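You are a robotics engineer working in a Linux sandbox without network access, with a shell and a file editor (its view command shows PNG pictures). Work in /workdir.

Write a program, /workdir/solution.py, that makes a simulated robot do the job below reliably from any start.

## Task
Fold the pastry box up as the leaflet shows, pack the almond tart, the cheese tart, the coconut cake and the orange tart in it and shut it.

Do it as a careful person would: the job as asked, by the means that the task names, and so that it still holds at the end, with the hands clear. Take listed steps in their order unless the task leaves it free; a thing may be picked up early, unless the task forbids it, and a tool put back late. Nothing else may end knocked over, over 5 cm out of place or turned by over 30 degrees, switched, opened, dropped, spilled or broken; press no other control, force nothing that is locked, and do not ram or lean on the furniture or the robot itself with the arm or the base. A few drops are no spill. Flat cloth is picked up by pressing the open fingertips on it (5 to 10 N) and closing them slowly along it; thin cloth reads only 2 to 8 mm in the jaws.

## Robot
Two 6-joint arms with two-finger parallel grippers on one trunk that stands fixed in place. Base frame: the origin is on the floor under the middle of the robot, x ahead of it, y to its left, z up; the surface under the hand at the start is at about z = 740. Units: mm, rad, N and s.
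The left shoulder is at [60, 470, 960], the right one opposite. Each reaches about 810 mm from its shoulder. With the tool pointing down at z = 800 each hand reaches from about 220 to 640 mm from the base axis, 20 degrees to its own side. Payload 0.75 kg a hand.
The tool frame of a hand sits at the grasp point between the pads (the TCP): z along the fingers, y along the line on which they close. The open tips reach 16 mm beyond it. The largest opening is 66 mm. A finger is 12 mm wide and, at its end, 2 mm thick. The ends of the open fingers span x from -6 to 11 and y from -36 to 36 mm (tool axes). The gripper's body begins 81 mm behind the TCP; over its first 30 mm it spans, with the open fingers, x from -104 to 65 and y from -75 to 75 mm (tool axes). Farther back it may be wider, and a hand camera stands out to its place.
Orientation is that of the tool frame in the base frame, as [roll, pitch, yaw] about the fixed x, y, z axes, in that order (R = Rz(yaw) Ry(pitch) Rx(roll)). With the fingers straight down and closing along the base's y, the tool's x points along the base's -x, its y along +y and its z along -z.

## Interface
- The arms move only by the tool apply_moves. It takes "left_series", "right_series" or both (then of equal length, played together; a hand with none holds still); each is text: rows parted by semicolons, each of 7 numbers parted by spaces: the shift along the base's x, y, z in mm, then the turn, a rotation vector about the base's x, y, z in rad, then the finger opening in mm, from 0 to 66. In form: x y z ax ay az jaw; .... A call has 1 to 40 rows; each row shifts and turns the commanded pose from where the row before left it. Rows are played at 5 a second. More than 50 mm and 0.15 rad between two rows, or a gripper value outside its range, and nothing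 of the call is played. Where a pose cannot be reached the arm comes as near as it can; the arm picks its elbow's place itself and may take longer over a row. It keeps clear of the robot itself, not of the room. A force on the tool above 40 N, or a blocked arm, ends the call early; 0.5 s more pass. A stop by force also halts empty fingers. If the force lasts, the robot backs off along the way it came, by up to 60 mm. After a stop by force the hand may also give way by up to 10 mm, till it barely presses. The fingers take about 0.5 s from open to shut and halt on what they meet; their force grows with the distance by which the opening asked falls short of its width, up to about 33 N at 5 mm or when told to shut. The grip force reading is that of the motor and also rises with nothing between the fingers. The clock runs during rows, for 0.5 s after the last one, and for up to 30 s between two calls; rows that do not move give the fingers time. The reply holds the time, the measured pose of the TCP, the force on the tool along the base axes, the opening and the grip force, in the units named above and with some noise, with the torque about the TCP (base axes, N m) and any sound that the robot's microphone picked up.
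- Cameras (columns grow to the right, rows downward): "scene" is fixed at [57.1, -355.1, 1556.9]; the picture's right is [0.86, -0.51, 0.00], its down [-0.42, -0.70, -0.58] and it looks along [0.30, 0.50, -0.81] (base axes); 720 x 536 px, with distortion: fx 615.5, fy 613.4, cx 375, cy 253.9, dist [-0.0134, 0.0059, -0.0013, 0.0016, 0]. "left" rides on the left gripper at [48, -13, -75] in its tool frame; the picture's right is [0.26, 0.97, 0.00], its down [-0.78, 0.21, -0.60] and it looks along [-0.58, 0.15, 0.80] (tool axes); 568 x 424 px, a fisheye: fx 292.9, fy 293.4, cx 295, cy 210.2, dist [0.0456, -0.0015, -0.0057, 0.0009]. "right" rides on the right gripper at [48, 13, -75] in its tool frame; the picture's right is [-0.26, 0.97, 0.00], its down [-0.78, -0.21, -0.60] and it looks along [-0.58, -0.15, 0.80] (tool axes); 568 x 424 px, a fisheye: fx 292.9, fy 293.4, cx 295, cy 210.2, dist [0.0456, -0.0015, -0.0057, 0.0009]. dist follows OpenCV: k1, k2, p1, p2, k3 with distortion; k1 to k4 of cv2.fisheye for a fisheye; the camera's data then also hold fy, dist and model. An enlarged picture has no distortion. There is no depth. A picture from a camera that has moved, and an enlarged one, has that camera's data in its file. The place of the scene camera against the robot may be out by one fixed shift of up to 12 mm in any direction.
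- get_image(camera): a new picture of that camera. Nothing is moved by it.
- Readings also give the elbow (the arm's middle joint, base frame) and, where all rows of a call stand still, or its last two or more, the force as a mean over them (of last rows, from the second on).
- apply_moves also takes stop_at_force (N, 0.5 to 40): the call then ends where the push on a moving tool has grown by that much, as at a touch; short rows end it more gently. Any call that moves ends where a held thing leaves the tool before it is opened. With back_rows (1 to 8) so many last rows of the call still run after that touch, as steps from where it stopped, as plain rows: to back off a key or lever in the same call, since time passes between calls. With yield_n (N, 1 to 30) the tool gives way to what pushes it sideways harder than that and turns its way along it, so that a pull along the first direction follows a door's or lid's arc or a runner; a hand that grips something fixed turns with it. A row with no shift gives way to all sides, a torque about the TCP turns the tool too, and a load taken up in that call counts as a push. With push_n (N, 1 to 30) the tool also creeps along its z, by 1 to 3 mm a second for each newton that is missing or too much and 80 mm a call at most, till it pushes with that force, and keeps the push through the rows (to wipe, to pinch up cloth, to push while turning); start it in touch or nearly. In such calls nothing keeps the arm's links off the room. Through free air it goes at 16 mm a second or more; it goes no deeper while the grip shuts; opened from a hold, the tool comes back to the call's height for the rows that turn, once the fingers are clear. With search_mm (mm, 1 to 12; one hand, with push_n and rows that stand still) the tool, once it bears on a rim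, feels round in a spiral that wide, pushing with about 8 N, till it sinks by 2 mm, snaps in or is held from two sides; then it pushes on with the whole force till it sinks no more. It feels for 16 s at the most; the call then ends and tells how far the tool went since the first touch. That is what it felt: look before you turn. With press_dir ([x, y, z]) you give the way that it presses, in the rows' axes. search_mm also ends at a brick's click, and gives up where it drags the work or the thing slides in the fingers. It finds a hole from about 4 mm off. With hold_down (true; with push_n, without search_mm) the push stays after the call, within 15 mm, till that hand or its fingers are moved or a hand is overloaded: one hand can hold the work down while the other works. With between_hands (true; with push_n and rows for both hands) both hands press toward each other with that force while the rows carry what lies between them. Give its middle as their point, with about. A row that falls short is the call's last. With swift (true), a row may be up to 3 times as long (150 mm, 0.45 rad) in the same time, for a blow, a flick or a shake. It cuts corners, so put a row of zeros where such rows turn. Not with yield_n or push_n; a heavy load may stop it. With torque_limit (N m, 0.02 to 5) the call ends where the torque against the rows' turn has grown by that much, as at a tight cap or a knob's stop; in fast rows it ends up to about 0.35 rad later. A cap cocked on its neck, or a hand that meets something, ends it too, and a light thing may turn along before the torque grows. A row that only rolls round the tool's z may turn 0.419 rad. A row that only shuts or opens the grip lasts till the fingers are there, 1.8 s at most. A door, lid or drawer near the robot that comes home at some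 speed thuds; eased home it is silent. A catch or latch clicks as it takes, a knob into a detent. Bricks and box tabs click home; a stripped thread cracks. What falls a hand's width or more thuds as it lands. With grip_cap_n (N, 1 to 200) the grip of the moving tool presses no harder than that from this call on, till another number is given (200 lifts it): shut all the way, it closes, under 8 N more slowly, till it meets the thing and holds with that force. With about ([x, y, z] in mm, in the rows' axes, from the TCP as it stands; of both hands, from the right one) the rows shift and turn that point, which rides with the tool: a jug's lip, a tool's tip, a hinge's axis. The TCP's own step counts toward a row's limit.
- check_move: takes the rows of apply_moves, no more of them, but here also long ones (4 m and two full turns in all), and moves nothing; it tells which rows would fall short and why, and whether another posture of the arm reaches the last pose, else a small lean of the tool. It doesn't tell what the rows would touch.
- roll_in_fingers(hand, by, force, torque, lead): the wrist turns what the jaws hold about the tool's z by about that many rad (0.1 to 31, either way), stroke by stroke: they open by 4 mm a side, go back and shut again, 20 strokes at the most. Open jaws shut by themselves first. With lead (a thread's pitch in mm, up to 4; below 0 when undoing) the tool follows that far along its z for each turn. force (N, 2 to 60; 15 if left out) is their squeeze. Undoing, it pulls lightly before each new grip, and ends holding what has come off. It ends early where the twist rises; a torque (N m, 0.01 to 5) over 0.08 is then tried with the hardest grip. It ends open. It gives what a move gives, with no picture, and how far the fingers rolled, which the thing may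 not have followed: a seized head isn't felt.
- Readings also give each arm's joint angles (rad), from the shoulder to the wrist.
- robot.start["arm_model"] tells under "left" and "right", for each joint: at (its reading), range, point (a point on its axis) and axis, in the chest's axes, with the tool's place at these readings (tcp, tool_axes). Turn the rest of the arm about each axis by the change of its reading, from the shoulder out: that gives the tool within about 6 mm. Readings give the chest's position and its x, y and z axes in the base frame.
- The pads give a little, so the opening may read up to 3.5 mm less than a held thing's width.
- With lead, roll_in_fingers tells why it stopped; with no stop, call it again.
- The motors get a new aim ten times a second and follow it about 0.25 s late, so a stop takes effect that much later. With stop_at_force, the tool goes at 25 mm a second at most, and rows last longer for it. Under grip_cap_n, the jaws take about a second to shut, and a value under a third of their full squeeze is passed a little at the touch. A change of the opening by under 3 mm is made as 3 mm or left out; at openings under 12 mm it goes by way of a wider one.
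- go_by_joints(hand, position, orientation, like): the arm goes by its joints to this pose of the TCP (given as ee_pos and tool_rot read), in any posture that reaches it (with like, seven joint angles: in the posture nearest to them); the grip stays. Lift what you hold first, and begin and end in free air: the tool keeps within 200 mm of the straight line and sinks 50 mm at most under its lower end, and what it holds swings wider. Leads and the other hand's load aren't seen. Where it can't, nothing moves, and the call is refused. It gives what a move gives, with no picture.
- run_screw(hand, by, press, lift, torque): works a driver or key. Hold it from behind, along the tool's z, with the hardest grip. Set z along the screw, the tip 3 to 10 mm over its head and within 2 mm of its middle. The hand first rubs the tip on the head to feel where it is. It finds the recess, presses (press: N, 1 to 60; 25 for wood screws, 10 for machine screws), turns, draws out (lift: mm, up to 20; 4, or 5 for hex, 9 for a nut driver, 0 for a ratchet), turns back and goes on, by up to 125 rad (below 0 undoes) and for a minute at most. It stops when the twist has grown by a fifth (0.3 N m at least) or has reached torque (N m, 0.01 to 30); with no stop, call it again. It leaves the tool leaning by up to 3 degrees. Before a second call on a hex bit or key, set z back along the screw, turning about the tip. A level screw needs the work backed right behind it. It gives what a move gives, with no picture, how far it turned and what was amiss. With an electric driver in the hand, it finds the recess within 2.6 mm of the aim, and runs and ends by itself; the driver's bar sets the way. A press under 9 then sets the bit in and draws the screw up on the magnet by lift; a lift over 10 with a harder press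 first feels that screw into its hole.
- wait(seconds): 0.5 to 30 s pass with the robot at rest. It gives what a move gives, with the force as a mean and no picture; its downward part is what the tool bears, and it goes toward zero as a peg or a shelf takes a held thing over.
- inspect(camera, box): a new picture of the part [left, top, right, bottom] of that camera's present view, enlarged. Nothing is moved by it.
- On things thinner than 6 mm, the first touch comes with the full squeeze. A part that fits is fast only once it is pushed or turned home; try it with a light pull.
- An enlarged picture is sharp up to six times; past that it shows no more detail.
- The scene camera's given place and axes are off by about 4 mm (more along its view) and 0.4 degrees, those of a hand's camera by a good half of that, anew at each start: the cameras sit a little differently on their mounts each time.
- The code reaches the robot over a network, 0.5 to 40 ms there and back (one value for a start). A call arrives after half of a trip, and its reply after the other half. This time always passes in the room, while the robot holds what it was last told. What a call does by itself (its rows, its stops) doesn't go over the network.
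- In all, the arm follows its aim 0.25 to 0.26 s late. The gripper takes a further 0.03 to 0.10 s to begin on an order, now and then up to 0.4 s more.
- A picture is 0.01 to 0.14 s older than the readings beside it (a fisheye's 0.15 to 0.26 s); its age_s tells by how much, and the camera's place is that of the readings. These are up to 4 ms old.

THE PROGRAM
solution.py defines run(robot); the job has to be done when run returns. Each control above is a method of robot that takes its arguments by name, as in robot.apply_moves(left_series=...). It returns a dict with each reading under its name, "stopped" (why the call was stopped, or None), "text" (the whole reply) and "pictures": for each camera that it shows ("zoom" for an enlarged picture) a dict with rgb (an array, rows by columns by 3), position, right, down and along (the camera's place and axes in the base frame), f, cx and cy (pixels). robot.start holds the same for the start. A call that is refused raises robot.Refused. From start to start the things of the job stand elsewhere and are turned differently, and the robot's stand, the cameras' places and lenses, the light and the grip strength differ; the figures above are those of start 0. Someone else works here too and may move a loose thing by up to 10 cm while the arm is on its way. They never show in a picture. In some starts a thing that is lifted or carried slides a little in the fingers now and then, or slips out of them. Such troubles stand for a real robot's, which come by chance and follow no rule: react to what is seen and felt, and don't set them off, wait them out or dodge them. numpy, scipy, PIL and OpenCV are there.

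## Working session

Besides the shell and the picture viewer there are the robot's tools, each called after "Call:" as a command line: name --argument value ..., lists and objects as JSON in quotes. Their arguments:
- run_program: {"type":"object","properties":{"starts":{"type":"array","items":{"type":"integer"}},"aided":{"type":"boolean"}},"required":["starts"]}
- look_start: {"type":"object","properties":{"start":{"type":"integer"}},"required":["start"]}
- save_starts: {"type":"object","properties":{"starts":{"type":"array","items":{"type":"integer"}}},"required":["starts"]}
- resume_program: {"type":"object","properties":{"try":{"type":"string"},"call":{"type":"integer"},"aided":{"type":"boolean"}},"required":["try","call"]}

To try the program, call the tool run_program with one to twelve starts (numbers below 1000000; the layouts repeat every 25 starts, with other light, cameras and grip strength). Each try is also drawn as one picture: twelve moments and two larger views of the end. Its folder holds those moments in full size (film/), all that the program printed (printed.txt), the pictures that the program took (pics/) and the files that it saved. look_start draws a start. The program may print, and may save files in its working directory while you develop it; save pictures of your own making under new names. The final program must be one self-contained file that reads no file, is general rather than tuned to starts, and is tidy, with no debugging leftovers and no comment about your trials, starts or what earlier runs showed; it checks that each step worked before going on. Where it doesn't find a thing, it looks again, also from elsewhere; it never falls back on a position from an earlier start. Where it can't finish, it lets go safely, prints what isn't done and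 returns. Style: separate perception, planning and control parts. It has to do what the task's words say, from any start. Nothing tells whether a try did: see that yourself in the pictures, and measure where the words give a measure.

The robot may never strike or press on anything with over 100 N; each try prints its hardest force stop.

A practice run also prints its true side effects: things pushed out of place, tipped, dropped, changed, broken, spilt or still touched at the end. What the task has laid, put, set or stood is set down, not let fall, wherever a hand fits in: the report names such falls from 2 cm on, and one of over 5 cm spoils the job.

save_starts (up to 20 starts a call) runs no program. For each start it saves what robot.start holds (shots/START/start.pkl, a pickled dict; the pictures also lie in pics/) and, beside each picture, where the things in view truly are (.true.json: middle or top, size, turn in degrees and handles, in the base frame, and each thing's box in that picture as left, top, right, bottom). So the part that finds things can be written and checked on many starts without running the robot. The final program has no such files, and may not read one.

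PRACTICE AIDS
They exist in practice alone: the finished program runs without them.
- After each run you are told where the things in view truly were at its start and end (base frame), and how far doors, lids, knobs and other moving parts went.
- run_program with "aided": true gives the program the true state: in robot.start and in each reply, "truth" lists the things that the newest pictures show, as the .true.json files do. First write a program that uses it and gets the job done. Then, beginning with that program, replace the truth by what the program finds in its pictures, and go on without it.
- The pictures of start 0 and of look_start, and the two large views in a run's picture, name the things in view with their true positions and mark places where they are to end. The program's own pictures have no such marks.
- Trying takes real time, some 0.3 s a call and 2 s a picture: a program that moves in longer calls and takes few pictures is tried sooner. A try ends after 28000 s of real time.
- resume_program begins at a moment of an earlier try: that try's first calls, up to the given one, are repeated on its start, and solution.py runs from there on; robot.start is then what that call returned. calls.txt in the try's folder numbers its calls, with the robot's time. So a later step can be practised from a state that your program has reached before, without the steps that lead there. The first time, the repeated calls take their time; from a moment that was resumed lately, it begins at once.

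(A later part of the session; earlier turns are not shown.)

Call:
run_program --starts '[101,103,105,108,111,113,117,119]'

```text
start 101: the program ran to its end; ended at 1225 s after 688 calls; force stops 0; side effects: none; picture: runs/081_start101/film.png
truly, at the start (base frame, mm): pastry box middle [311.0, 190.0, 741.0], turned -53.0 degrees; almond tart middle [358.0, -209.0, 755.0], turned 111.0 degrees; pastry box inside top [314.0, 192.0, 743.0], turned -53.0 degrees; cheese tart middle [443.0, -177.0, 755.0], turned 151.0 degrees; coconut cake middle [323.0, -116.0, 755.0], turned -169.0 degrees; orange tart middle [407.0, -83.0, 755.0], turned -129.0 degrees; pastry box back wall middle [389.0, 248.0, 741.0], turned to -0.0 degrees (shut 90.0, open 0.0); pastry box right back ear middle [460.0, 151.0, 741.0], turned to 0.0 degrees (shut 90.0, open 0.0); pastry box right outer wall middle [386.0, 90.0, 741.0], turned to 0.0 degrees (shut 90.0, open 0.0); pastry box right wall top middle [406.0, 63.0, 741.0], turned to 0.0 degrees (shut 90.0, open 0.0); pastry box front wall middle [234.0, 132.0, 741.0], turned to 0.0 degrees (shut 90.0, open 0.0); pastry box lid middle [465.0, 305.0, 741.0], turned to 0.0 degrees (shut 90.0, open 0.0); pastry box left back ear middle [316.0, 343.0, 741.0], turned to 0.0 degrees (shut 90.0, open 0.0); pastry box left outer wall middle [237.0, 289.0, 741.0], turned to 0.0 degrees (shut 90.0, open 0.0); pastry box right lid wing middle [529.0, 222.0, 741.0], turned to 0.0 degrees (shut 90.0, open 0.0); pastry box right front ear middle [306.0, 36.0, 741.0], turned to -0.0 degrees (shut 90.0, open 0.0)
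truly, at the end (base frame, mm): pastry box middle [320.0, 96.0, 741.0], turned -4.0 degrees; pastry box inside top [321.0, 100.0, 743.0], turned -4.0 degrees; cheese tart middle [288.0, 128.0, 754.0], turned 171.0 degrees; coconut cake middle [346.0, 67.0, 754.0], turned -141.0 degrees; red staff t-shirt middle [388.0, -387.0, 784.0], its own corners (two of the hem, then the upper outer ends) [[379.0, -293.0, 744.0], [407.0, -397.0, 742.0], [258.0, -306.0, 752.0], [447.0, -317.0, 741.0]], the middle of its top edge [355.0, -498.0, 745.0], 12% lying open
truly, parts that move: pastry box back wall turns from 90 (shut) to 0 (open) degrees: -0 at the start, -0.1 to 151.3 on the way, 91.1 at the end; pastry box right back ear turns from 90 (shut) to 0 (open) degrees: 0 at the start, -41.2 to 144.1 on the way, 89.6 at the end; pastry box right outer wall turns from 90 (shut) to 0 (open) degrees: 0 at the start, -2.1 to 90.3 on the way, 89.6 at the end; pastry box right wall top turns from 90 (shut) to 0 (open) degrees: 0 at the start, -0.5 to 99.2 on the way, 93.1 at the end; pastry box front wall turns from 90 (shut) to 0 (open) degrees: 0 at the start, -0.1 to 150.2 on the way, 89.3 at the end; pastry box lid turns from 90 (shut) to 0 (open) degrees: 0 at the start, -32.2 to 90.9 on the way, 90.9 at the end; pastry box left back ear turns from 90 (shut) to 0 (open) degrees: 0 at the start, -41.5 to 146.2 on the way, 89.6 at the end; pastry box left outer wall turns from 90 (shut) to 0 (open) degrees: 0 at the start, 0 to 90.4 on the way, 89.6 at the end
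Trouble in bringing the flat box into reach: the crease of the left back ear stands at 4 degrees.
The box is folded, packed and shut.

start 103: the program ran to its end; ended at 1221 s after 702 calls; force stops 0; side effects: none; picture: runs/081_start103/film.png
truly, at the start (base frame, mm): pastry box middle [356.0, 138.0, 741.0], turned -75.0 degrees; almond tart middle [341.0, -297.0, 755.0], turned 82.0 degrees; pastry box inside top [360.0, 139.0, 743.0], turned -75.0 degrees; cheese tart middle [430.0, -310.0, 755.0], turned 122.0 degrees; coconut cake middle [355.0, -198.0, 755.0], turned 162.0 degrees; orange tart middle [444.0, -211.0, 755.0], turned -158.0 degrees; small baking tray middle [392.0, -254.0, 745.0], turned -8.0 degrees; pastry box front wall middle [262.0, 113.0, 741.0], turned to 0.0 degrees (shut 90.0, open 0.0); pastry box right outer wall middle [387.0, 18.0, 741.0], turned to 0.0 degrees (shut 90.0, open 0.0); pastry box right front ear middle [293.0, -3.0, 741.0], turned to -0.0 degrees (shut 90.0, open 0.0); pastry box right wall top middle [396.0, -15.0, 741.0], turned to 0.0 degrees (shut 90.0, open 0.0); pastry box right inner wall middle [404.0, -47.0, 741.0], turned to 0.0 degrees (shut 90.0, open 0.0); pastry box back wall middle [450.0, 162.0, 741.0], turned to -0.0 degrees (shut 90.0, open 0.0); pastry box right back ear middle [479.0, 46.0, 741.0], turned to 0.0 degrees (shut 90.0, open 0.0); pastry box left outer wall middle [324.0, 258.0, 741.0], turned to 0.0 degrees (shut 90.0, open 0.0); pastry box left front ear middle [233.0, 229.0, 741.0], turned to -0.0 degrees (shut 90.0, open 0.0)
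truly, at the end (base frame, mm): pastry box middle [331.0, 66.0, 741.0], turned 0.0 degrees; pastry box inside top [331.0, 70.0, 743.0], turned 0.0 degrees; cheese tart middle [298.0, 103.0, 754.0], turned 157.0 degrees; orange tart middle [365.0, 104.0, 754.0], turned -159.0 degrees; red staff t-shirt middle [438.0, -487.0, 784.0], its own corners (two of the hem, then the upper outer ends) [[429.0, -393.0, 744.0], [457.0, -497.0, 742.0], [308.0, -406.0, 752.0], [497.0, -417.0, 741.0]], the middle of its top edge [405.0, -598.0, 745.0], 12% lying open; small baking tray middle [392.0, -254.0, 745.0], turned -8.0 degrees
truly, parts that move: pastry box front wall turns from 90 (shut) to 0 (open) degrees: 0 at the start, 0 to 154.9 on the way, 89.2 at the end; pastry box right outer wall turns from 90 (shut) to 0 (open) degrees: 0 at the start, -1.8 to 90.4 on the way, 89.6 at the end; pastry box right front ear turns from 90 (shut) to 0 (open) degrees: -0 at the start, -53.6 to 149.6 on the way, 89.6 at the end; pastry box right wall top turns from 90 (shut) to 0 (open) degrees: 0 at the start, -0.5 to 99.4 on the way, 93 at the end; pastry box right inner wall turns from 90 (shut) to 0 (open) degrees: 0 at the start, 0 to 110 on the way, 86.3 at the end; pastry box back wall turns from 90 (shut) to 0 (open) degrees: -0 at the start, -0.1 to 147.7 on the way, 91.2 at the end; pastry box right back ear turns from 90 (shut) to 0 (open) degrees: 0 at the start, -27.8 to 143.3 on the way, 89.6 at the end; pastry box left outer wall turns from 90 (shut) to 0 (open) degrees: 0 at the start, 0 to 90.4 on the way, 89.6 at the end
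Trouble in packing the coconut cake: the pastry is no longer where it was.
The box is folded, packed and shut.

start 105: the program ran to its end; ended at 1186 s after 674 calls; force stops 0; side effects: none; picture: runs/081_start105/film.png
truly, at the start (base frame, mm): pastry box middle [391.0, 218.0, 741.0], turned -63.0 degrees; almond tart middle [354.0, -67.0, 755.0], turned -24.0 degrees; pastry box inside top [394.0, 219.0, 743.0], turned -63.0 degrees; cheese tart middle [318.0, -149.0, 755.0], turned 16.0 degrees; coconut cake middle [446.0, -107.0, 755.0], turned 56.0 degrees; orange tart middle [409.0, -189.0, 755.0], turned 96.0 degrees; small baking tray middle [382.0, -128.0, 745.0], turned -114.0 degrees; pastry box front wall middle [304.0, 174.0, 741.0], turned to 0.0 degrees (shut 90.0, open 0.0); pastry box right outer wall middle [447.0, 107.0, 741.0], turned to 0.0 degrees (shut 90.0, open 0.0); pastry box right front ear middle [359.0, 67.0, 741.0], turned to -0.0 degrees (shut 90.0, open 0.0); pastry box right wall top middle [462.0, 77.0, 741.0], turned to 0.0 degrees (shut 90.0, open 0.0); pastry box back wall middle [478.0, 261.0, 741.0], turned to -0.0 degrees (shut 90.0, open 0.0); pastry box right back ear middle [530.0, 154.0, 741.0], turned to 0.0 degrees (shut 90.0, open 0.0); pastry box left outer wall middle [335.0, 328.0, 741.0], turned to 0.0 degrees (shut 90.0, open 0.0); pastry box right inner wall middle [477.0, 47.0, 741.0], turned to 0.0 degrees (shut 90.0, open 0.0); pastry box left front ear middle [251.0, 281.0, 741.0], turned to -0.0 degrees (shut 90.0, open 0.0)
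truly, at the end (base frame, mm): pastry box middle [318.0, 103.0, 741.0], turned -19.0 degrees; almond tart middle [297.0, 141.0, 754.0], turned -39.0 degrees; pastry box inside top [319.0, 107.0, 743.0], turned -19.0 degrees; cheese tart middle [339.0, 65.0, 754.0], turned 30.0 degrees; coconut cake middle [361.0, 124.0, 754.0], turned 31.0 degrees; red staff t-shirt middle [438.0, -387.0, 784.0], its own corners (two of the hem, then the upper outer ends) [[429.0, -293.0, 744.0], [457.0, -397.0, 742.0], [308.0, -306.0, 752.0], [497.0, -317.0, 741.0]], the middle of its top edge [405.0, -498.0, 745.0], 12% lying open
truly, parts that move: pastry box front wall turns from 90 (shut) to 0 (open) degrees: 0 at the start, 0 to 149 on the way, 89.2 at the end; pastry box right outer wall turns from 90 (shut) to 0 (open) degrees: 0 at the start, -0.1 to 90.4 on the way, 89.6 at the end; pastry box right front ear turns from 90 (shut) to 0 (open) degrees: -0 at the start, -31 to 149.1 on the way, 89.6 at the end; pastry box right wall top turns from 90 (shut) to 0 (open) degrees: 0 at the start, -0.5 to 99.1 on the way, 93.2 at the end; pastry box back wall turns from 90 (shut) to 0 (open) degrees: -0 at the start, -0.3 to 149.2 on the way, 91.2 at the end; pastry box right back ear turns from 90 (shut) to 0 (open) degrees: 0 at the start, -32.8 to 151.4 on the way, 89.6 at the end; pastry box left outer wall turns from 90 (shut) to 0 (open) degrees: 0 at the start, 0 to 90.4 on the way, 89.6 at the end; pastry box right inner wall turns from 90 (shut) to 0 (open) degrees: 0 at the start, 0 to 110 on the way, 86.1 at the end
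Trouble in packing the cheese tart: the pastry is no longer where it was.
The box is folded, packed and shut.

start 108: the program ran to its end; ended at 1147 s after 643 calls; force stops 0; side effects: none; picture: runs/081_start108/film.png
truly, at the start (base frame, mm): pastry box middle [317.0, 289.0, 741.0], turned -72.0 degrees; almond tart middle [282.0, -31.0, 755.0], turned 2.0 degrees; pastry box inside top [321.0, 290.0, 743.0], turned -72.0 degrees; cheese tart middle [284.0, -121.0, 755.0], turned 42.0 degrees; coconut cake middle [382.0, -28.0, 755.0], turned 82.0 degrees; orange tart middle [384.0, -118.0, 755.0], turned 122.0 degrees; small baking tray middle [333.0, -74.0, 745.0], turned -88.0 degrees; pastry box back wall middle [410.0, 319.0, 741.0], turned to -0.0 degrees (shut 90.0, open 0.0); pastry box right inner wall middle [377.0, 107.0, 741.0], turned to 0.0 degrees (shut 90.0, open 0.0); pastry box lid middle [500.0, 348.0, 741.0], turned to 0.0 degrees (shut 90.0, open 0.0); pastry box left back ear middle [371.0, 432.0, 741.0], turned to 0.0 degrees (shut 90.0, open 0.0); pastry box left lid wing middle [469.0, 449.0, 741.0], turned to 0.0 degrees (shut 90.0, open 0.0); pastry box right wall top middle [366.0, 139.0, 741.0], turned to 0.0 degrees (shut 90.0, open 0.0); pastry box right back ear middle [446.0, 205.0, 741.0], turned to 0.0 degrees (shut 90.0, open 0.0); pastry box right lid wing middle [535.0, 249.0, 741.0], turned to 0.0 degrees (shut 90.0, open 0.0); pastry box left outer wall middle [279.0, 407.0, 741.0], turned to 0.0 degrees (shut 90.0, open 0.0)
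truly, at the end (base frame, mm): pastry box middle [301.0, 113.0, 741.0], turned -3.0 degrees; almond tart middle [268.0, 150.0, 754.0], turned -3.0 degrees; pastry box inside top [302.0, 117.0, 743.0], turned -3.0 degrees; cheese tart middle [266.0, 90.0, 754.0], turned 58.0 degrees; coconut cake middle [334.0, 149.0, 754.0], turned 63.0 degrees; red staff t-shirt middle [388.0, -337.0, 784.0], its own corners (two of the hem, then the upper outer ends) [[379.0, -243.0, 744.0], [407.0, -347.0, 742.0], [258.0, -256.0, 752.0], [447.0, -267.0, 741.0]], the middle of its top edge [355.0, -448.0, 745.0], 12% lying open
truly, parts that move: pastry box back wall turns from 90 (shut) to 0 (open) degrees: -0 at the start, -0 to 150.5 on the way, 90.6 at the end; pastry box right inner wall turns from 90 (shut) to 0 (open) degrees: 0 at the start, 0 to 109.9 on the way, 86.1 at the end; pastry box lid turns from 90 (shut) to 0 (open) degrees: 0 at the start, -35.5 to 91.5 on the way, 91.5 at the end; pastry box left back ear turns from 90 (shut) to 0 (open) degrees: 0 at the start, -38.7 to 147.8 on the way, 89.6 at the end; pastry box left lid wing turns from 90 (shut) to 0 (open) degrees: 0 at the start, 0 to 152 on the way, 90.6 at the end; pastry box right wall top turns from 90 (shut) to 0 (open) degrees: 0 at the start, -0.2 to 99.2 on the way, 93.2 at the end; pastry box right back ear turns from 90 (shut) to 0 (open) degrees: 0 at the start, -38.3 to 148.7 on the way, 89.6 at the end; pastry box right lid wing turns from 90 (shut) to 0 (open) degrees: 0 at the start, 0 to 157.4 on the way, 93.8 at the end
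The box is folded, packed and shut.

start 111: the program ran to its end; ended at 1196 s after 687 calls; force stops 0; side effects: none; picture: runs/081_start111/film.png
truly, at the start (base frame, mm): pastry box middle [394.0, 248.0, 741.0], turned -79.0 degrees; almond tart middle [399.0, -73.0, 755.0], turned -7.0 degrees; pastry box inside top [398.0, 249.0, 743.0], turned -79.0 degrees; cheese tart middle [388.0, -163.0, 755.0], turned 33.0 degrees; coconut cake middle [498.0, -85.0, 755.0], turned 73.0 degrees; orange tart middle [487.0, -175.0, 755.0], turned 113.0 degrees; pastry box front wall middle [299.0, 231.0, 741.0], turned to 0.0 degrees (shut 90.0, open 0.0); pastry box right outer wall middle [417.0, 127.0, 741.0], turned to 0.0 degrees (shut 90.0, open 0.0); pastry box right front ear middle [322.0, 113.0, 741.0], turned to -0.0 degrees (shut 90.0, open 0.0); pastry box right wall top middle [423.0, 93.0, 741.0], turned to 0.0 degrees (shut 90.0, open 0.0); pastry box back wall middle [490.0, 266.0, 741.0], turned to -0.0 degrees (shut 90.0, open 0.0); pastry box right inner wall middle [429.0, 61.0, 741.0], turned to 0.0 degrees (shut 90.0, open 0.0); pastry box right back ear middle [510.0, 148.0, 741.0], turned to 0.0 degrees (shut 90.0, open 0.0); pastry box left outer wall middle [371.0, 370.0, 741.0], turned to 0.0 degrees (shut 90.0, open 0.0); pastry box left front ear middle [278.0, 349.0, 741.0], turned to -0.0 degrees (shut 90.0, open 0.0); pastry box left wall top middle [365.0, 404.0, 741.0], turned to 0.0 degrees (shut 90.0, open 0.0)
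truly, at the end (base frame, mm): pastry box middle [310.0, 86.0, 741.0], turned -5.0 degrees; pastry box inside top [311.0, 90.0, 743.0], turned -5.0 degrees; red staff t-shirt middle [438.0, -387.0, 784.0], its own corners (two of the hem, then the upper outer ends) [[429.0, -293.0, 744.0], [457.0, -397.0, 742.0], [308.0, -306.0, 752.0], [497.0, -317.0, 741.0]], the middle of its top edge [405.0, -498.0, 745.0], 12% lying open
truly, parts that move: pastry box front wall turns from 90 (shut) to 0 (open) degrees: 0 at the start, 0 to 148.8 on the way, 89.3 at the end; pastry box right outer wall turns from 90 (shut) to 0 (open) degrees: 0 at the start, -0.6 to 90.4 on the way, 89.6 at the end; pastry box right front ear turns from 90 (shut) to 0 (open) degrees: -0 at the start, -30.1 to 144.7 on the way, 89.6 at the end; pastry box right wall top turns from 90 (shut) to 0 (open) degrees: 0 at the start, -0.2 to 99.3 on the way, 93.4 at the end; pastry box back wall turns from 90 (shut) to 0 (open) degrees: -0 at the start, -0 to 152.3 on the way, 91 at the end; pastry box right inner wall turns from 90 (shut) to 0 (open) degrees: 0 at the start, 0 to 106.9 on the way, 85.9 at the end; pastry box right back ear turns from 90 (shut) to 0 (open) degrees: 0 at the start, -45.2 to 148.6 on the way, 89.6 at the end; pastry box left outer wall turns from 90 (shut) to 0 (open) degrees: 0 at the start, 0 to 90.4 on the way, 89.6 at the end
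Trouble in packing the cheese tart: the pastry is no longer where it was.
The box is folded, packed and shut.

start 113: the program ran to its end; ended at 1208 s after 681 calls; force stops 0; side effects: none; picture: runs/081_start113/film.png
truly, at the start (base frame, mm): pastry box middle [298.0, 160.0, 741.0], turned -95.0 degrees; almond tart middle [342.0, -171.0, 755.0], turned -15.0 degrees; pastry box inside top [302.0, 160.0, 743.0], turned -95.0 degrees; cheese tart middle [318.0, -258.0, 755.0], turned 25.0 degrees; coconut cake middle [438.0, -198.0, 755.0], turned 65.0 degrees; orange tart middle [414.0, -285.0, 755.0], turned 105.0 degrees; pastry box back wall middle [395.0, 152.0, 741.0], turned to -0.0 degrees (shut 90.0, open 0.0); pastry box right back ear middle [383.0, 33.0, 741.0], turned to 0.0 degrees (shut 90.0, open 0.0); pastry box right outer wall middle [287.0, 37.0, 741.0], turned to 0.0 degrees (shut 90.0, open 0.0); small baking tray middle [378.0, -228.0, 745.0], turned -105.0 degrees; pastry box right wall top middle [284.0, 3.0, 741.0], turned to 0.0 degrees (shut 90.0, open 0.0); red staff t-shirt middle [388.0, -487.0, 784.0], its own corners (two of the hem, then the upper outer ends) [[379.0, -393.0, 744.0], [407.0, -497.0, 742.0], [258.0, -406.0, 752.0], [447.0, -417.0, 741.0]], the middle of its top edge [355.0, -598.0, 745.0], 12% lying open; pastry box right inner wall middle [281.0, -30.0, 741.0], turned to 0.0 degrees (shut 90.0, open 0.0); pastry box front wall middle [202.0, 169.0, 741.0], turned to 0.0 degrees (shut 90.0, open 0.0); pastry box right front ear middle [192.0, 49.0, 741.0], turned to -0.0 degrees (shut 90.0, open 0.0); pastry box lid middle [490.0, 144.0, 741.0], turned to 0.0 degrees (shut 90.0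, open 0.0)
truly, at the end (base frame, mm): pastry box middle [319.0, 65.0, 741.0], turned 0.0 degrees; pastry box inside top [319.0, 69.0, 743.0], turned 0.0 degrees; coconut cake middle [349.0, 100.0, 754.0], turned 66.0 degrees; orange tart middle [283.0, 101.0, 754.0], turned 136.0 degrees; red staff t-shirt middle [388.0, -487.0, 784.0], its own corners (two of the hem, then the upper outer ends) [[379.0, -393.0, 744.0], [407.0, -497.0, 742.0], [258.0, -406.0, 752.0], [447.0, -417.0, 741.0]], the middle of its top edge [355.0, -598.0, 745.0], 12% lying open; small baking tray middle [378.0, -228.0, 745.0], turned -105.0 degrees
truly, parts that move: pastry box back wall turns from 90 (shut) to 0 (open) degrees: -0 at the start, -0 to 147.4 on the way, 91.1 at the end; pastry box right back ear turns from 90 (shut) to 0 (open) degrees: 0 at the start, -27.3 to 146.5 on the way, 89.6 at the end; pastry box right outer wall turns from 90 (shut) to 0 (open) degrees: 0 at the start, -1.3 to 90.4 on the way, 89.6 at the end; pastry box right wall top turns from 90 (shut) to 0 (open) degrees: 0 at the start, -0.2 to 99.1 on the way, 93.3 at the end; pastry box right inner wall turns from 90 (shut) to 0 (open) degrees: 0 at the start, 0 to 110 on the way, 86 at the end; pastry box front wall turns from 90 (shut) to 0 (open) degrees: 0 at the start, 0 to 150.3 on the way, 89.3 at the end; pastry box right front ear turns from 90 (shut) to 0 (open) degrees: -0 at the start, -36.6 to 146.3 on the way, 89.6 at the end; pastry box lid turns from 90 (shut) to 0 (open) degrees: 0 at the start, -32.7 to 91 on the way, 90.9 at the end
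Trouble in packing the almond tart: the pastry is no longer where it was.
The box is folded, packed and shut.

start 117: the program ran to its end; ended at 1280 s after 702 calls; force stops 0; side effects: none; picture: runs/081_start117/film.png
truly, at the start (base frame, mm): pastry box middle [325.0, 208.0, 741.0], turned -106.0 degrees; almond tart middle [355.0, -197.0, 755.0], turned 114.0 degrees; pastry box inside top [329.0, 207.0, 743.0], turned -106.0 degrees; cheese tart middle [437.0, -160.0, 755.0], turned 154.0 degrees; coconut cake middle [314.0, -105.0, 755.0], turned -166.0 degrees; orange tart middle [397.0, -69.0, 755.0], turned -126.0 degrees; small baking tray middle [376.0, -133.0, 745.0], turned 24.0 degrees; pastry box back wall middle [418.0, 181.0, 741.0], turned to -0.0 degrees (shut 90.0, open 0.0); pastry box right back ear middle [383.0, 66.0, 741.0], turned to 0.0 degrees (shut 90.0, open 0.0); pastry box right outer wall middle [290.0, 89.0, 741.0], turned to 0.0 degrees (shut 90.0, open 0.0); pastry box right inner wall middle [271.0, 25.0, 741.0], turned to 0.0 degrees (shut 90.0, open 0.0); pastry box left back ear middle [451.0, 296.0, 741.0], turned to 0.0 degrees (shut 90.0, open 0.0); pastry box left outer wall middle [360.0, 327.0, 741.0], turned to 0.0 degrees (shut 90.0, open 0.0); pastry box lid middle [510.0, 154.0, 741.0], turned to 0.0 degrees (shut 90.0, open 0.0); pastry box front wall middle [232.0, 235.0, 741.0], turned to 0.0 degrees (shut 90.0, open 0.0); pastry box right wall top middle [281.0, 57.0, 741.0], turned to 0.0 degrees (shut 90.0, open 0.0)
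truly, at the end (base frame, mm): pastry box middle [319.0, 94.0, 741.0], turned 2.0 degrees; pastry box inside top [318.0, 98.0, 743.0], turned 2.0 degrees; cheese tart middle [283.0, 130.0, 754.0], turned -180.0 degrees; coconut cake middle [350.0, 70.0, 754.0], turned -135.0 degrees; orange tart middle [348.0, 132.0, 754.0], turned -136.0 degrees; red staff t-shirt middle [388.0, -387.0, 784.0], its own corners (two of the hem, then the upper outer ends) [[379.0, -293.0, 744.0], [407.0, -397.0, 742.0], [258.0, -306.0, 752.0], [447.0, -317.0, 741.0]], the middle of its top edge [355.0, -498.0, 745.0], 12% lying open
truly, parts that move: pastry box back wall turns from 90 (shut) to 0 (open) degrees: -0 at the start, -0 to 151.9 on the way, 91.2 at the end; pastry box right back ear turns from 90 (shut) to 0 (open) degrees: 0 at the start, -43.5 to 152.7 on the way, 89.6 at the end; pastry box right outer wall turns from 90 (shut) to 0 (open) degrees: 0 at the start, -1.1 to 90.4 on the way, 89.6 at the end; pastry box right inner wall turns from 90 (shut) to 0 (open) degrees: 0 at the start, 0 to 109.8 on the way, 86.3 at the end; pastry box left back ear turns from 90 (shut) to 0 (open) degrees: 0 at the start, -44.6 to 151.7 on the way, 89.6 at the end; pastry box left outer wall turns from 90 (shut) to 0 (open) degrees: 0 at the start, 0 to 90.4 on the way, 89.6 at the end; pastry box lid turns from 90 (shut) to 0 (open) degrees: 0 at the start, -34.1 to 90.9 on the way, 90.9 at the end; pastry box front wall turns from 90 (shut) to 0 (open) degrees: 0 at the start, 0 to 149.3 on the way, 89.2 at the end
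Trouble in folding the wings: the crease of the right wing stands at 78 degrees.
Trouble in packing the cheese tart: a move ended early (stopped in row 5 (right hand): the held thing left the tool; the commanded pose is now the measured one).
The box is folded, packed and shut.

start 119: the program ran to its end; ended at 1144 s after 641 calls; force stops 0; side effects: none; picture: runs/081_start119/film.png
truly, at the start (base frame, mm): pastry box middle [340.0, 333.0, 741.0], turned -117.0 degrees; almond tart middle [310.0, -197.0, 755.0], turned 86.0 degrees; pastry box inside top [344.0, 331.0, 743.0], turned -117.0 degrees; cheese tart middle [400.0, -203.0, 755.0], turned 126.0 degrees; coconut cake middle [316.0, -97.0, 755.0], turned 166.0 degrees; orange tart middle [406.0, -103.0, 755.0], turned -154.0 degrees; pastry box right back ear middle [371.0, 183.0, 741.0], turned to 0.0 degrees (shut 90.0, open 0.0); pastry box right outer wall middle [284.0, 223.0, 741.0], turned to 0.0 degrees (shut 90.0, open 0.0); pastry box right lid wing middle [465.0, 151.0, 741.0], turned to 0.0 degrees (shut 90.0, open 0.0); pastry box right wall top middle [268.0, 193.0, 741.0], turned to 0.0 degrees (shut 90.0, open 0.0); pastry box back wall middle [427.0, 289.0, 741.0], turned to -0.0 degrees (shut 90.0, open 0.0); pastry box right inner wall middle [253.0, 163.0, 741.0], turned to 0.0 degrees (shut 90.0, open 0.0); pastry box lid middle [511.0, 245.0, 741.0], turned to 0.0 degrees (shut 90.0, open 0.0); pastry box right front ear middle [200.0, 270.0, 741.0], turned to -0.0 degrees (shut 90.0, open 0.0); pastry box front wall middle [254.0, 377.0, 741.0], turned to 0.0 degrees (shut 90.0, open 0.0); pastry box tuck flap middle [593.0, 203.0, 741.0], turned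 to -0.0 degrees (shut 90.0, open 0.0)
truly, at the end (base frame, mm): pastry box middle [333.0, 79.0, 741.0], turned -5.0 degrees; almond tart middle [295.0, 54.0, 754.0], turned 127.0 degrees; pastry box inside top [334.0, 83.0, 743.0], turned -5.0 degrees; coconut cake middle [304.0, 115.0, 754.0], turned 165.0 degrees; red staff t-shirt middle [388.0, -387.0, 784.0], its own corners (two of the hem, then the upper outer ends) [[379.0, -293.0, 744.0], [407.0, -397.0, 742.0], [258.0, -306.0, 752.0], [447.0, -317.0, 741.0]], the middle of its top edge [355.0, -498.0, 745.0], 12% lying open; small baking tray middle [358.0, -150.0, 745.0], turned -4.0 degrees
truly, parts that move: pastry box right back ear turns from 90 (shut) to 0 (open) degrees: 0 at the start, -52.6 to 145.7 on the way, 89.6 at the end; pastry box right outer wall turns from 90 (shut) to 0 (open) degrees: 0 at the start, -0.2 to 90.3 on the way, 89.6 at the end; pastry box right lid wing turns from 90 (shut) to 0 (open) degrees: 0 at the start, -0.2 to 158.1 on the way, 94.2 at the end; pastry box right wall top turns from 90 (shut) to 0 (open) degrees: 0 at the start, -0.2 to 99.3 on the way, 92.8 at the end; pastry box back wall turns from 90 (shut) to 0 (open) degrees: -0 at the start, -0 to 154.4 on the way, 91.1 at the end; pastry box right inner wall turns from 90 (shut) to 0 (open) degrees: 0 at the start, 0 to 110.3 on the way, 86.5 at the end; pastry box lid turns from 90 (shut) to 0 (open) degrees: 0 at the start, -34 to 90.9 on the way, 90.9 at the end; pastry box right front ear turns from 90 (shut) to 0 (open) degrees: -0 at the start, -29.6 to 146.8 on the way, 89.6 at the end
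The box is folded, packed and shut.
```

```bash
cd /workdir && ls runs/081_start101 runs/081_start101/film && ls runs/081_start101/pics | tail -20
```

```text
runs/081_start101:
calls.txt
film
film.png
pics
printed.txt
solution.py

runs/081_start101/film:
00_0s.png
01_34s.png
02_88s.png
03_127s.png
04_186s.png
05_270s.png
06_427s.png
07_589s.png
08_740s.png
09_867s.png
10_1067s.png
11_1225s.png
668_right.json
668_right.png
671_right.json
671_right.png
674_right.json
674_right.png
680_right.json
680_right.png
689_right.json
689_right.png
702_right.json
702_right.png
718_right.json
718_right.png
721_right.json
721_right.png
742_right.json
742_right.png
745_right.json
745_right.png
```

View /workdir/runs/081_start111/film.png

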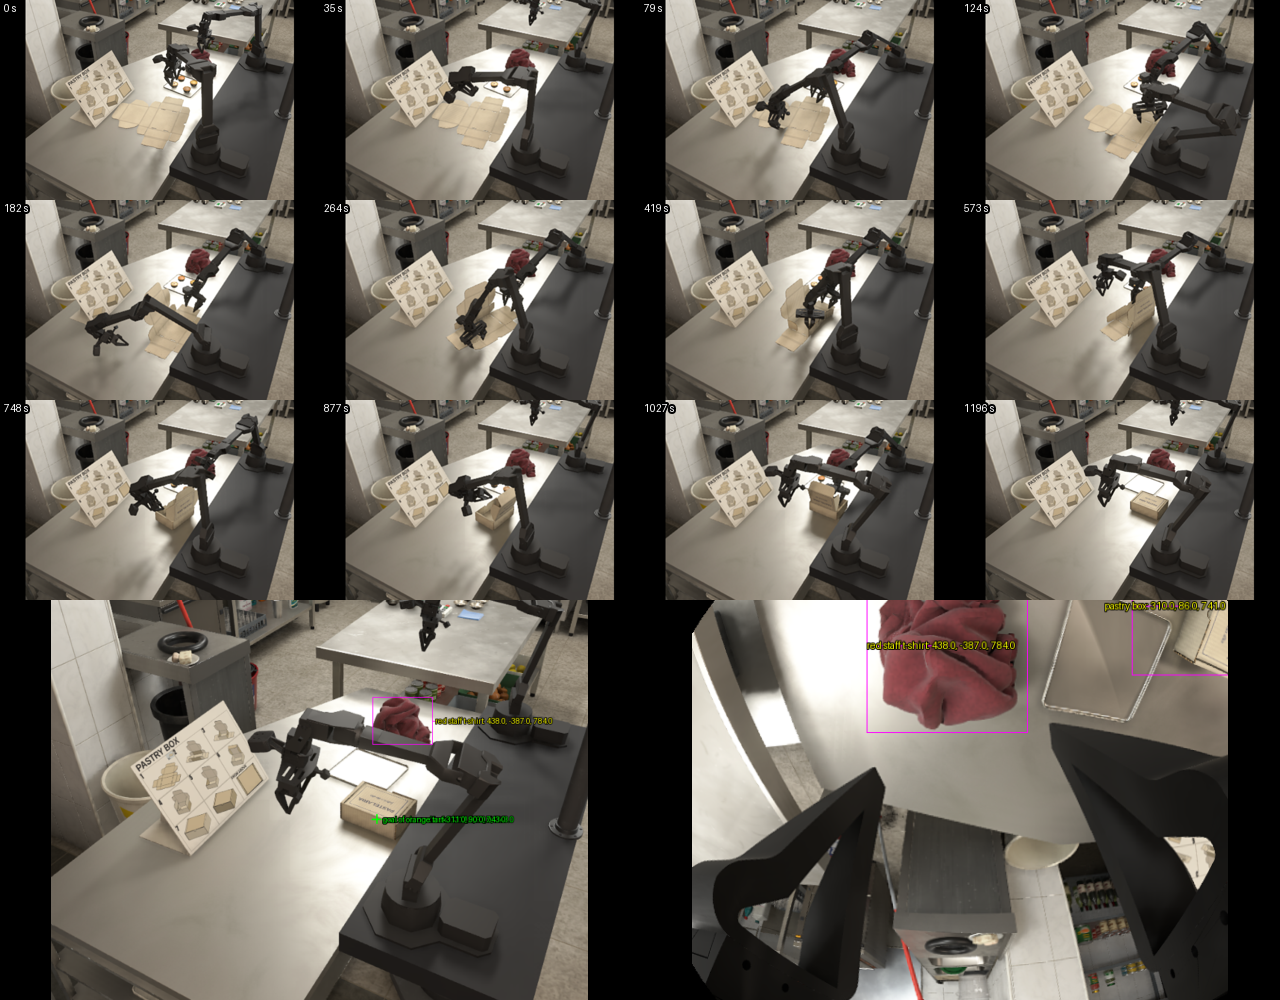

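```bash
cd /workdir && cat tools/mont.py; for s in 101 103 105 108 111 113 117 119; do ls runs/081_start$s/pics/*.png | tail -4 | tr '\n' ' '; echo; done; F=""; for s in 101 103 105 108 111 113 117 119; do F="$F $(ls runs/081_start$s/pics/*.png | tail -4 | sed -n '1p;3p' | tr '\n' ' ')"; done; tools/py tools/mont.py 4 0.7 $F
```

```text
import sys,cv2,numpy as np
cols=int(sys.argv[1]); k=float(sys.argv[2]); ims=[]
for f in sys.argv[3:]:
    im=cv2.imread(f); im=cv2.resize(im,(int(568*k),int(424*k)),interpolation=cv2.INTER_AREA); cv2.putText(im,'/'.join(f.split('/')[-3::2])[-26:],(4,14),0,.45,(0,255,0),1); ims.append(im)
while len(ims)%cols: ims.append(0*ims[0])
cv2.imwrite('/tmp/m1.png',np.vstack([np.hstack(ims[i:i+cols]) for i in range(0,len(ims),cols)]))
runs/081_start101/pics/718_right.png runs/081_start101/pics/721_right.png runs/081_start101/pics/742_right.png runs/081_start101/pics/745_right.png 
runs/081_start103/pics/725_right.png runs/081_start103/pics/728_right.png runs/081_start103/pics/754_right.png runs/081_start103/pics/757_right.png 
runs/081_start105/pics/703_right.png runs/081_start105/pics/706_right.png runs/081_start105/pics/726_right.png runs/081_start105/pics/729_right.png 
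runs/081_start108/pics/668_right.png runs/081_start108/pics/671_right.png runs/081_start108/pics/694_right.png runs/081_start108/pics/697_right.png 
runs/081_start111/pics/709_right.png runs/081_start111/pics/713_right.png runs/081_start111/pics/739_right.png runs/081_start111/pics/742_right.png 
runs/081_start113/pics/704_right.png runs/081_start113/pics/707_right.png runs/081_start113/pics/734_right.png runs/081_start113/pics/737_right.png 
runs/081_start117/pics/730_right.png runs/081_start117/pics/733_right.png runs/081_start117/pics/755_right.png runs/081_start117/pics/758_right.png 
runs/081_start119/pics/666_right.png runs/081_start119/pics/669_right.png runs/081_start119/pics/692_right.png runs/081_start119/pics/695_right.png 
```

View /tmp/m1.png

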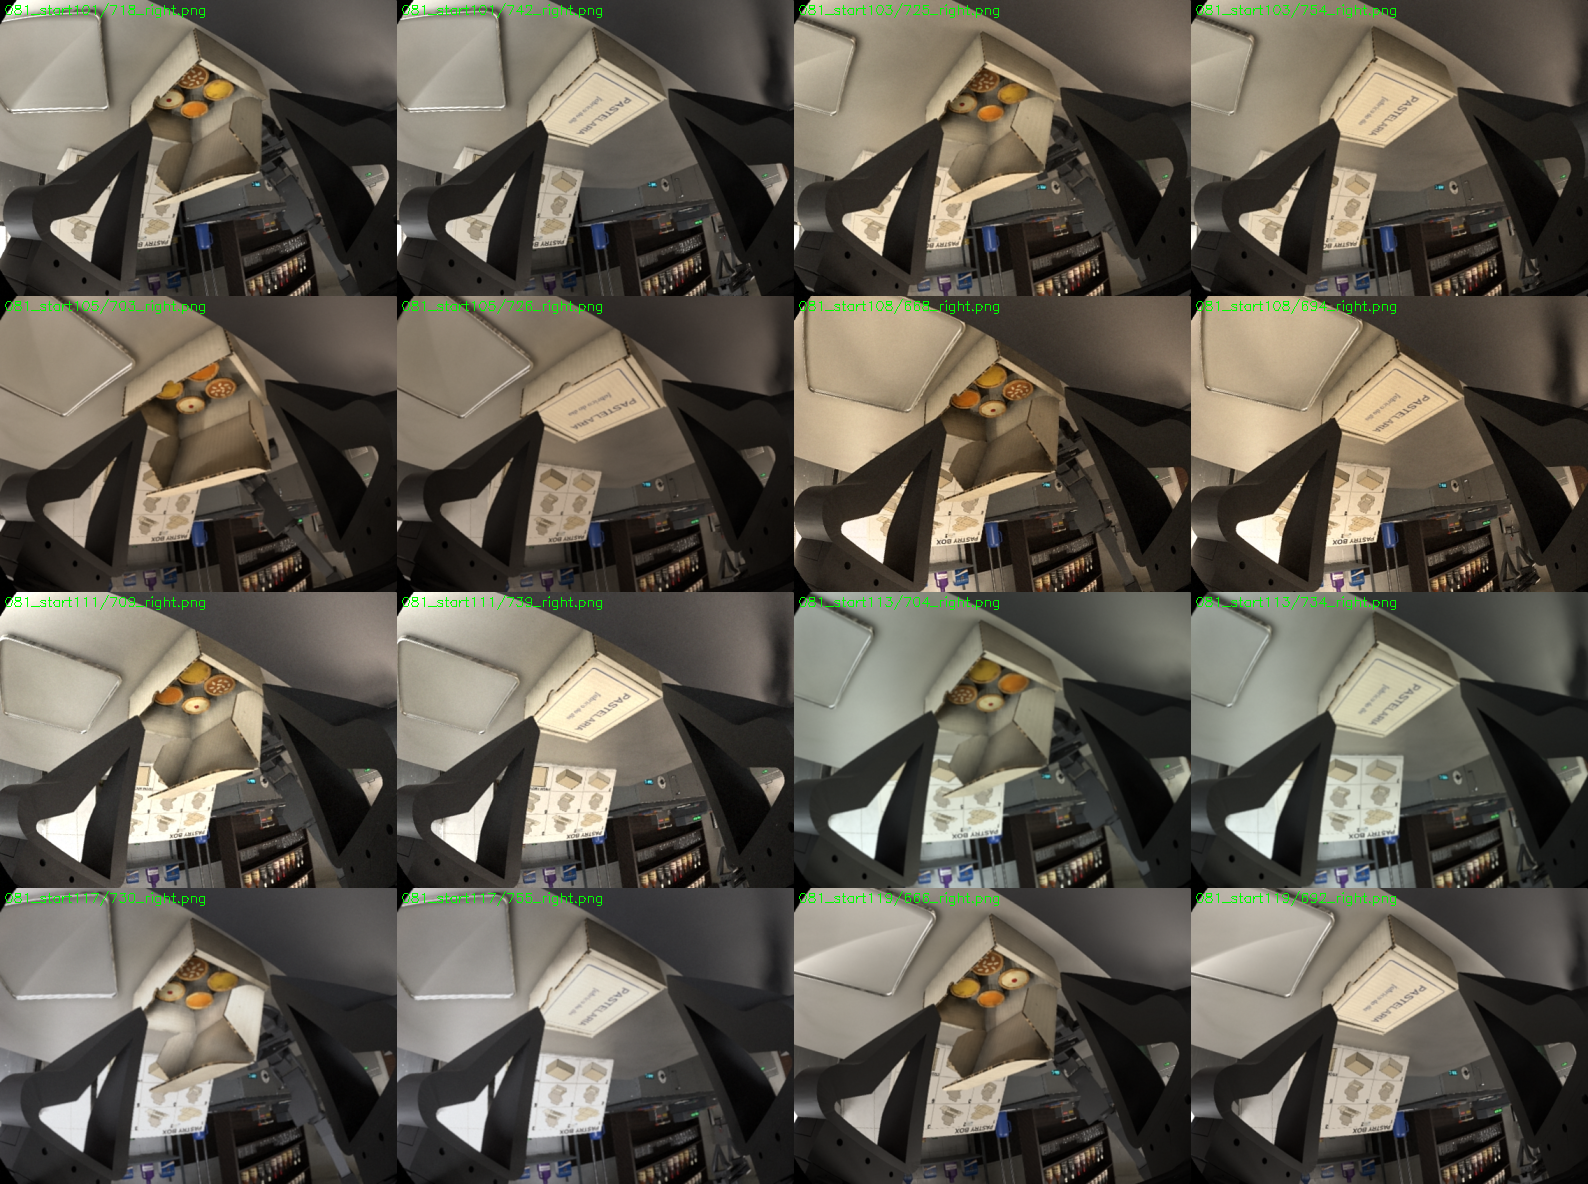

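```bash
cd /workdir && cmp solution.py bak/solution_081.py
```

```text
(no output)
```

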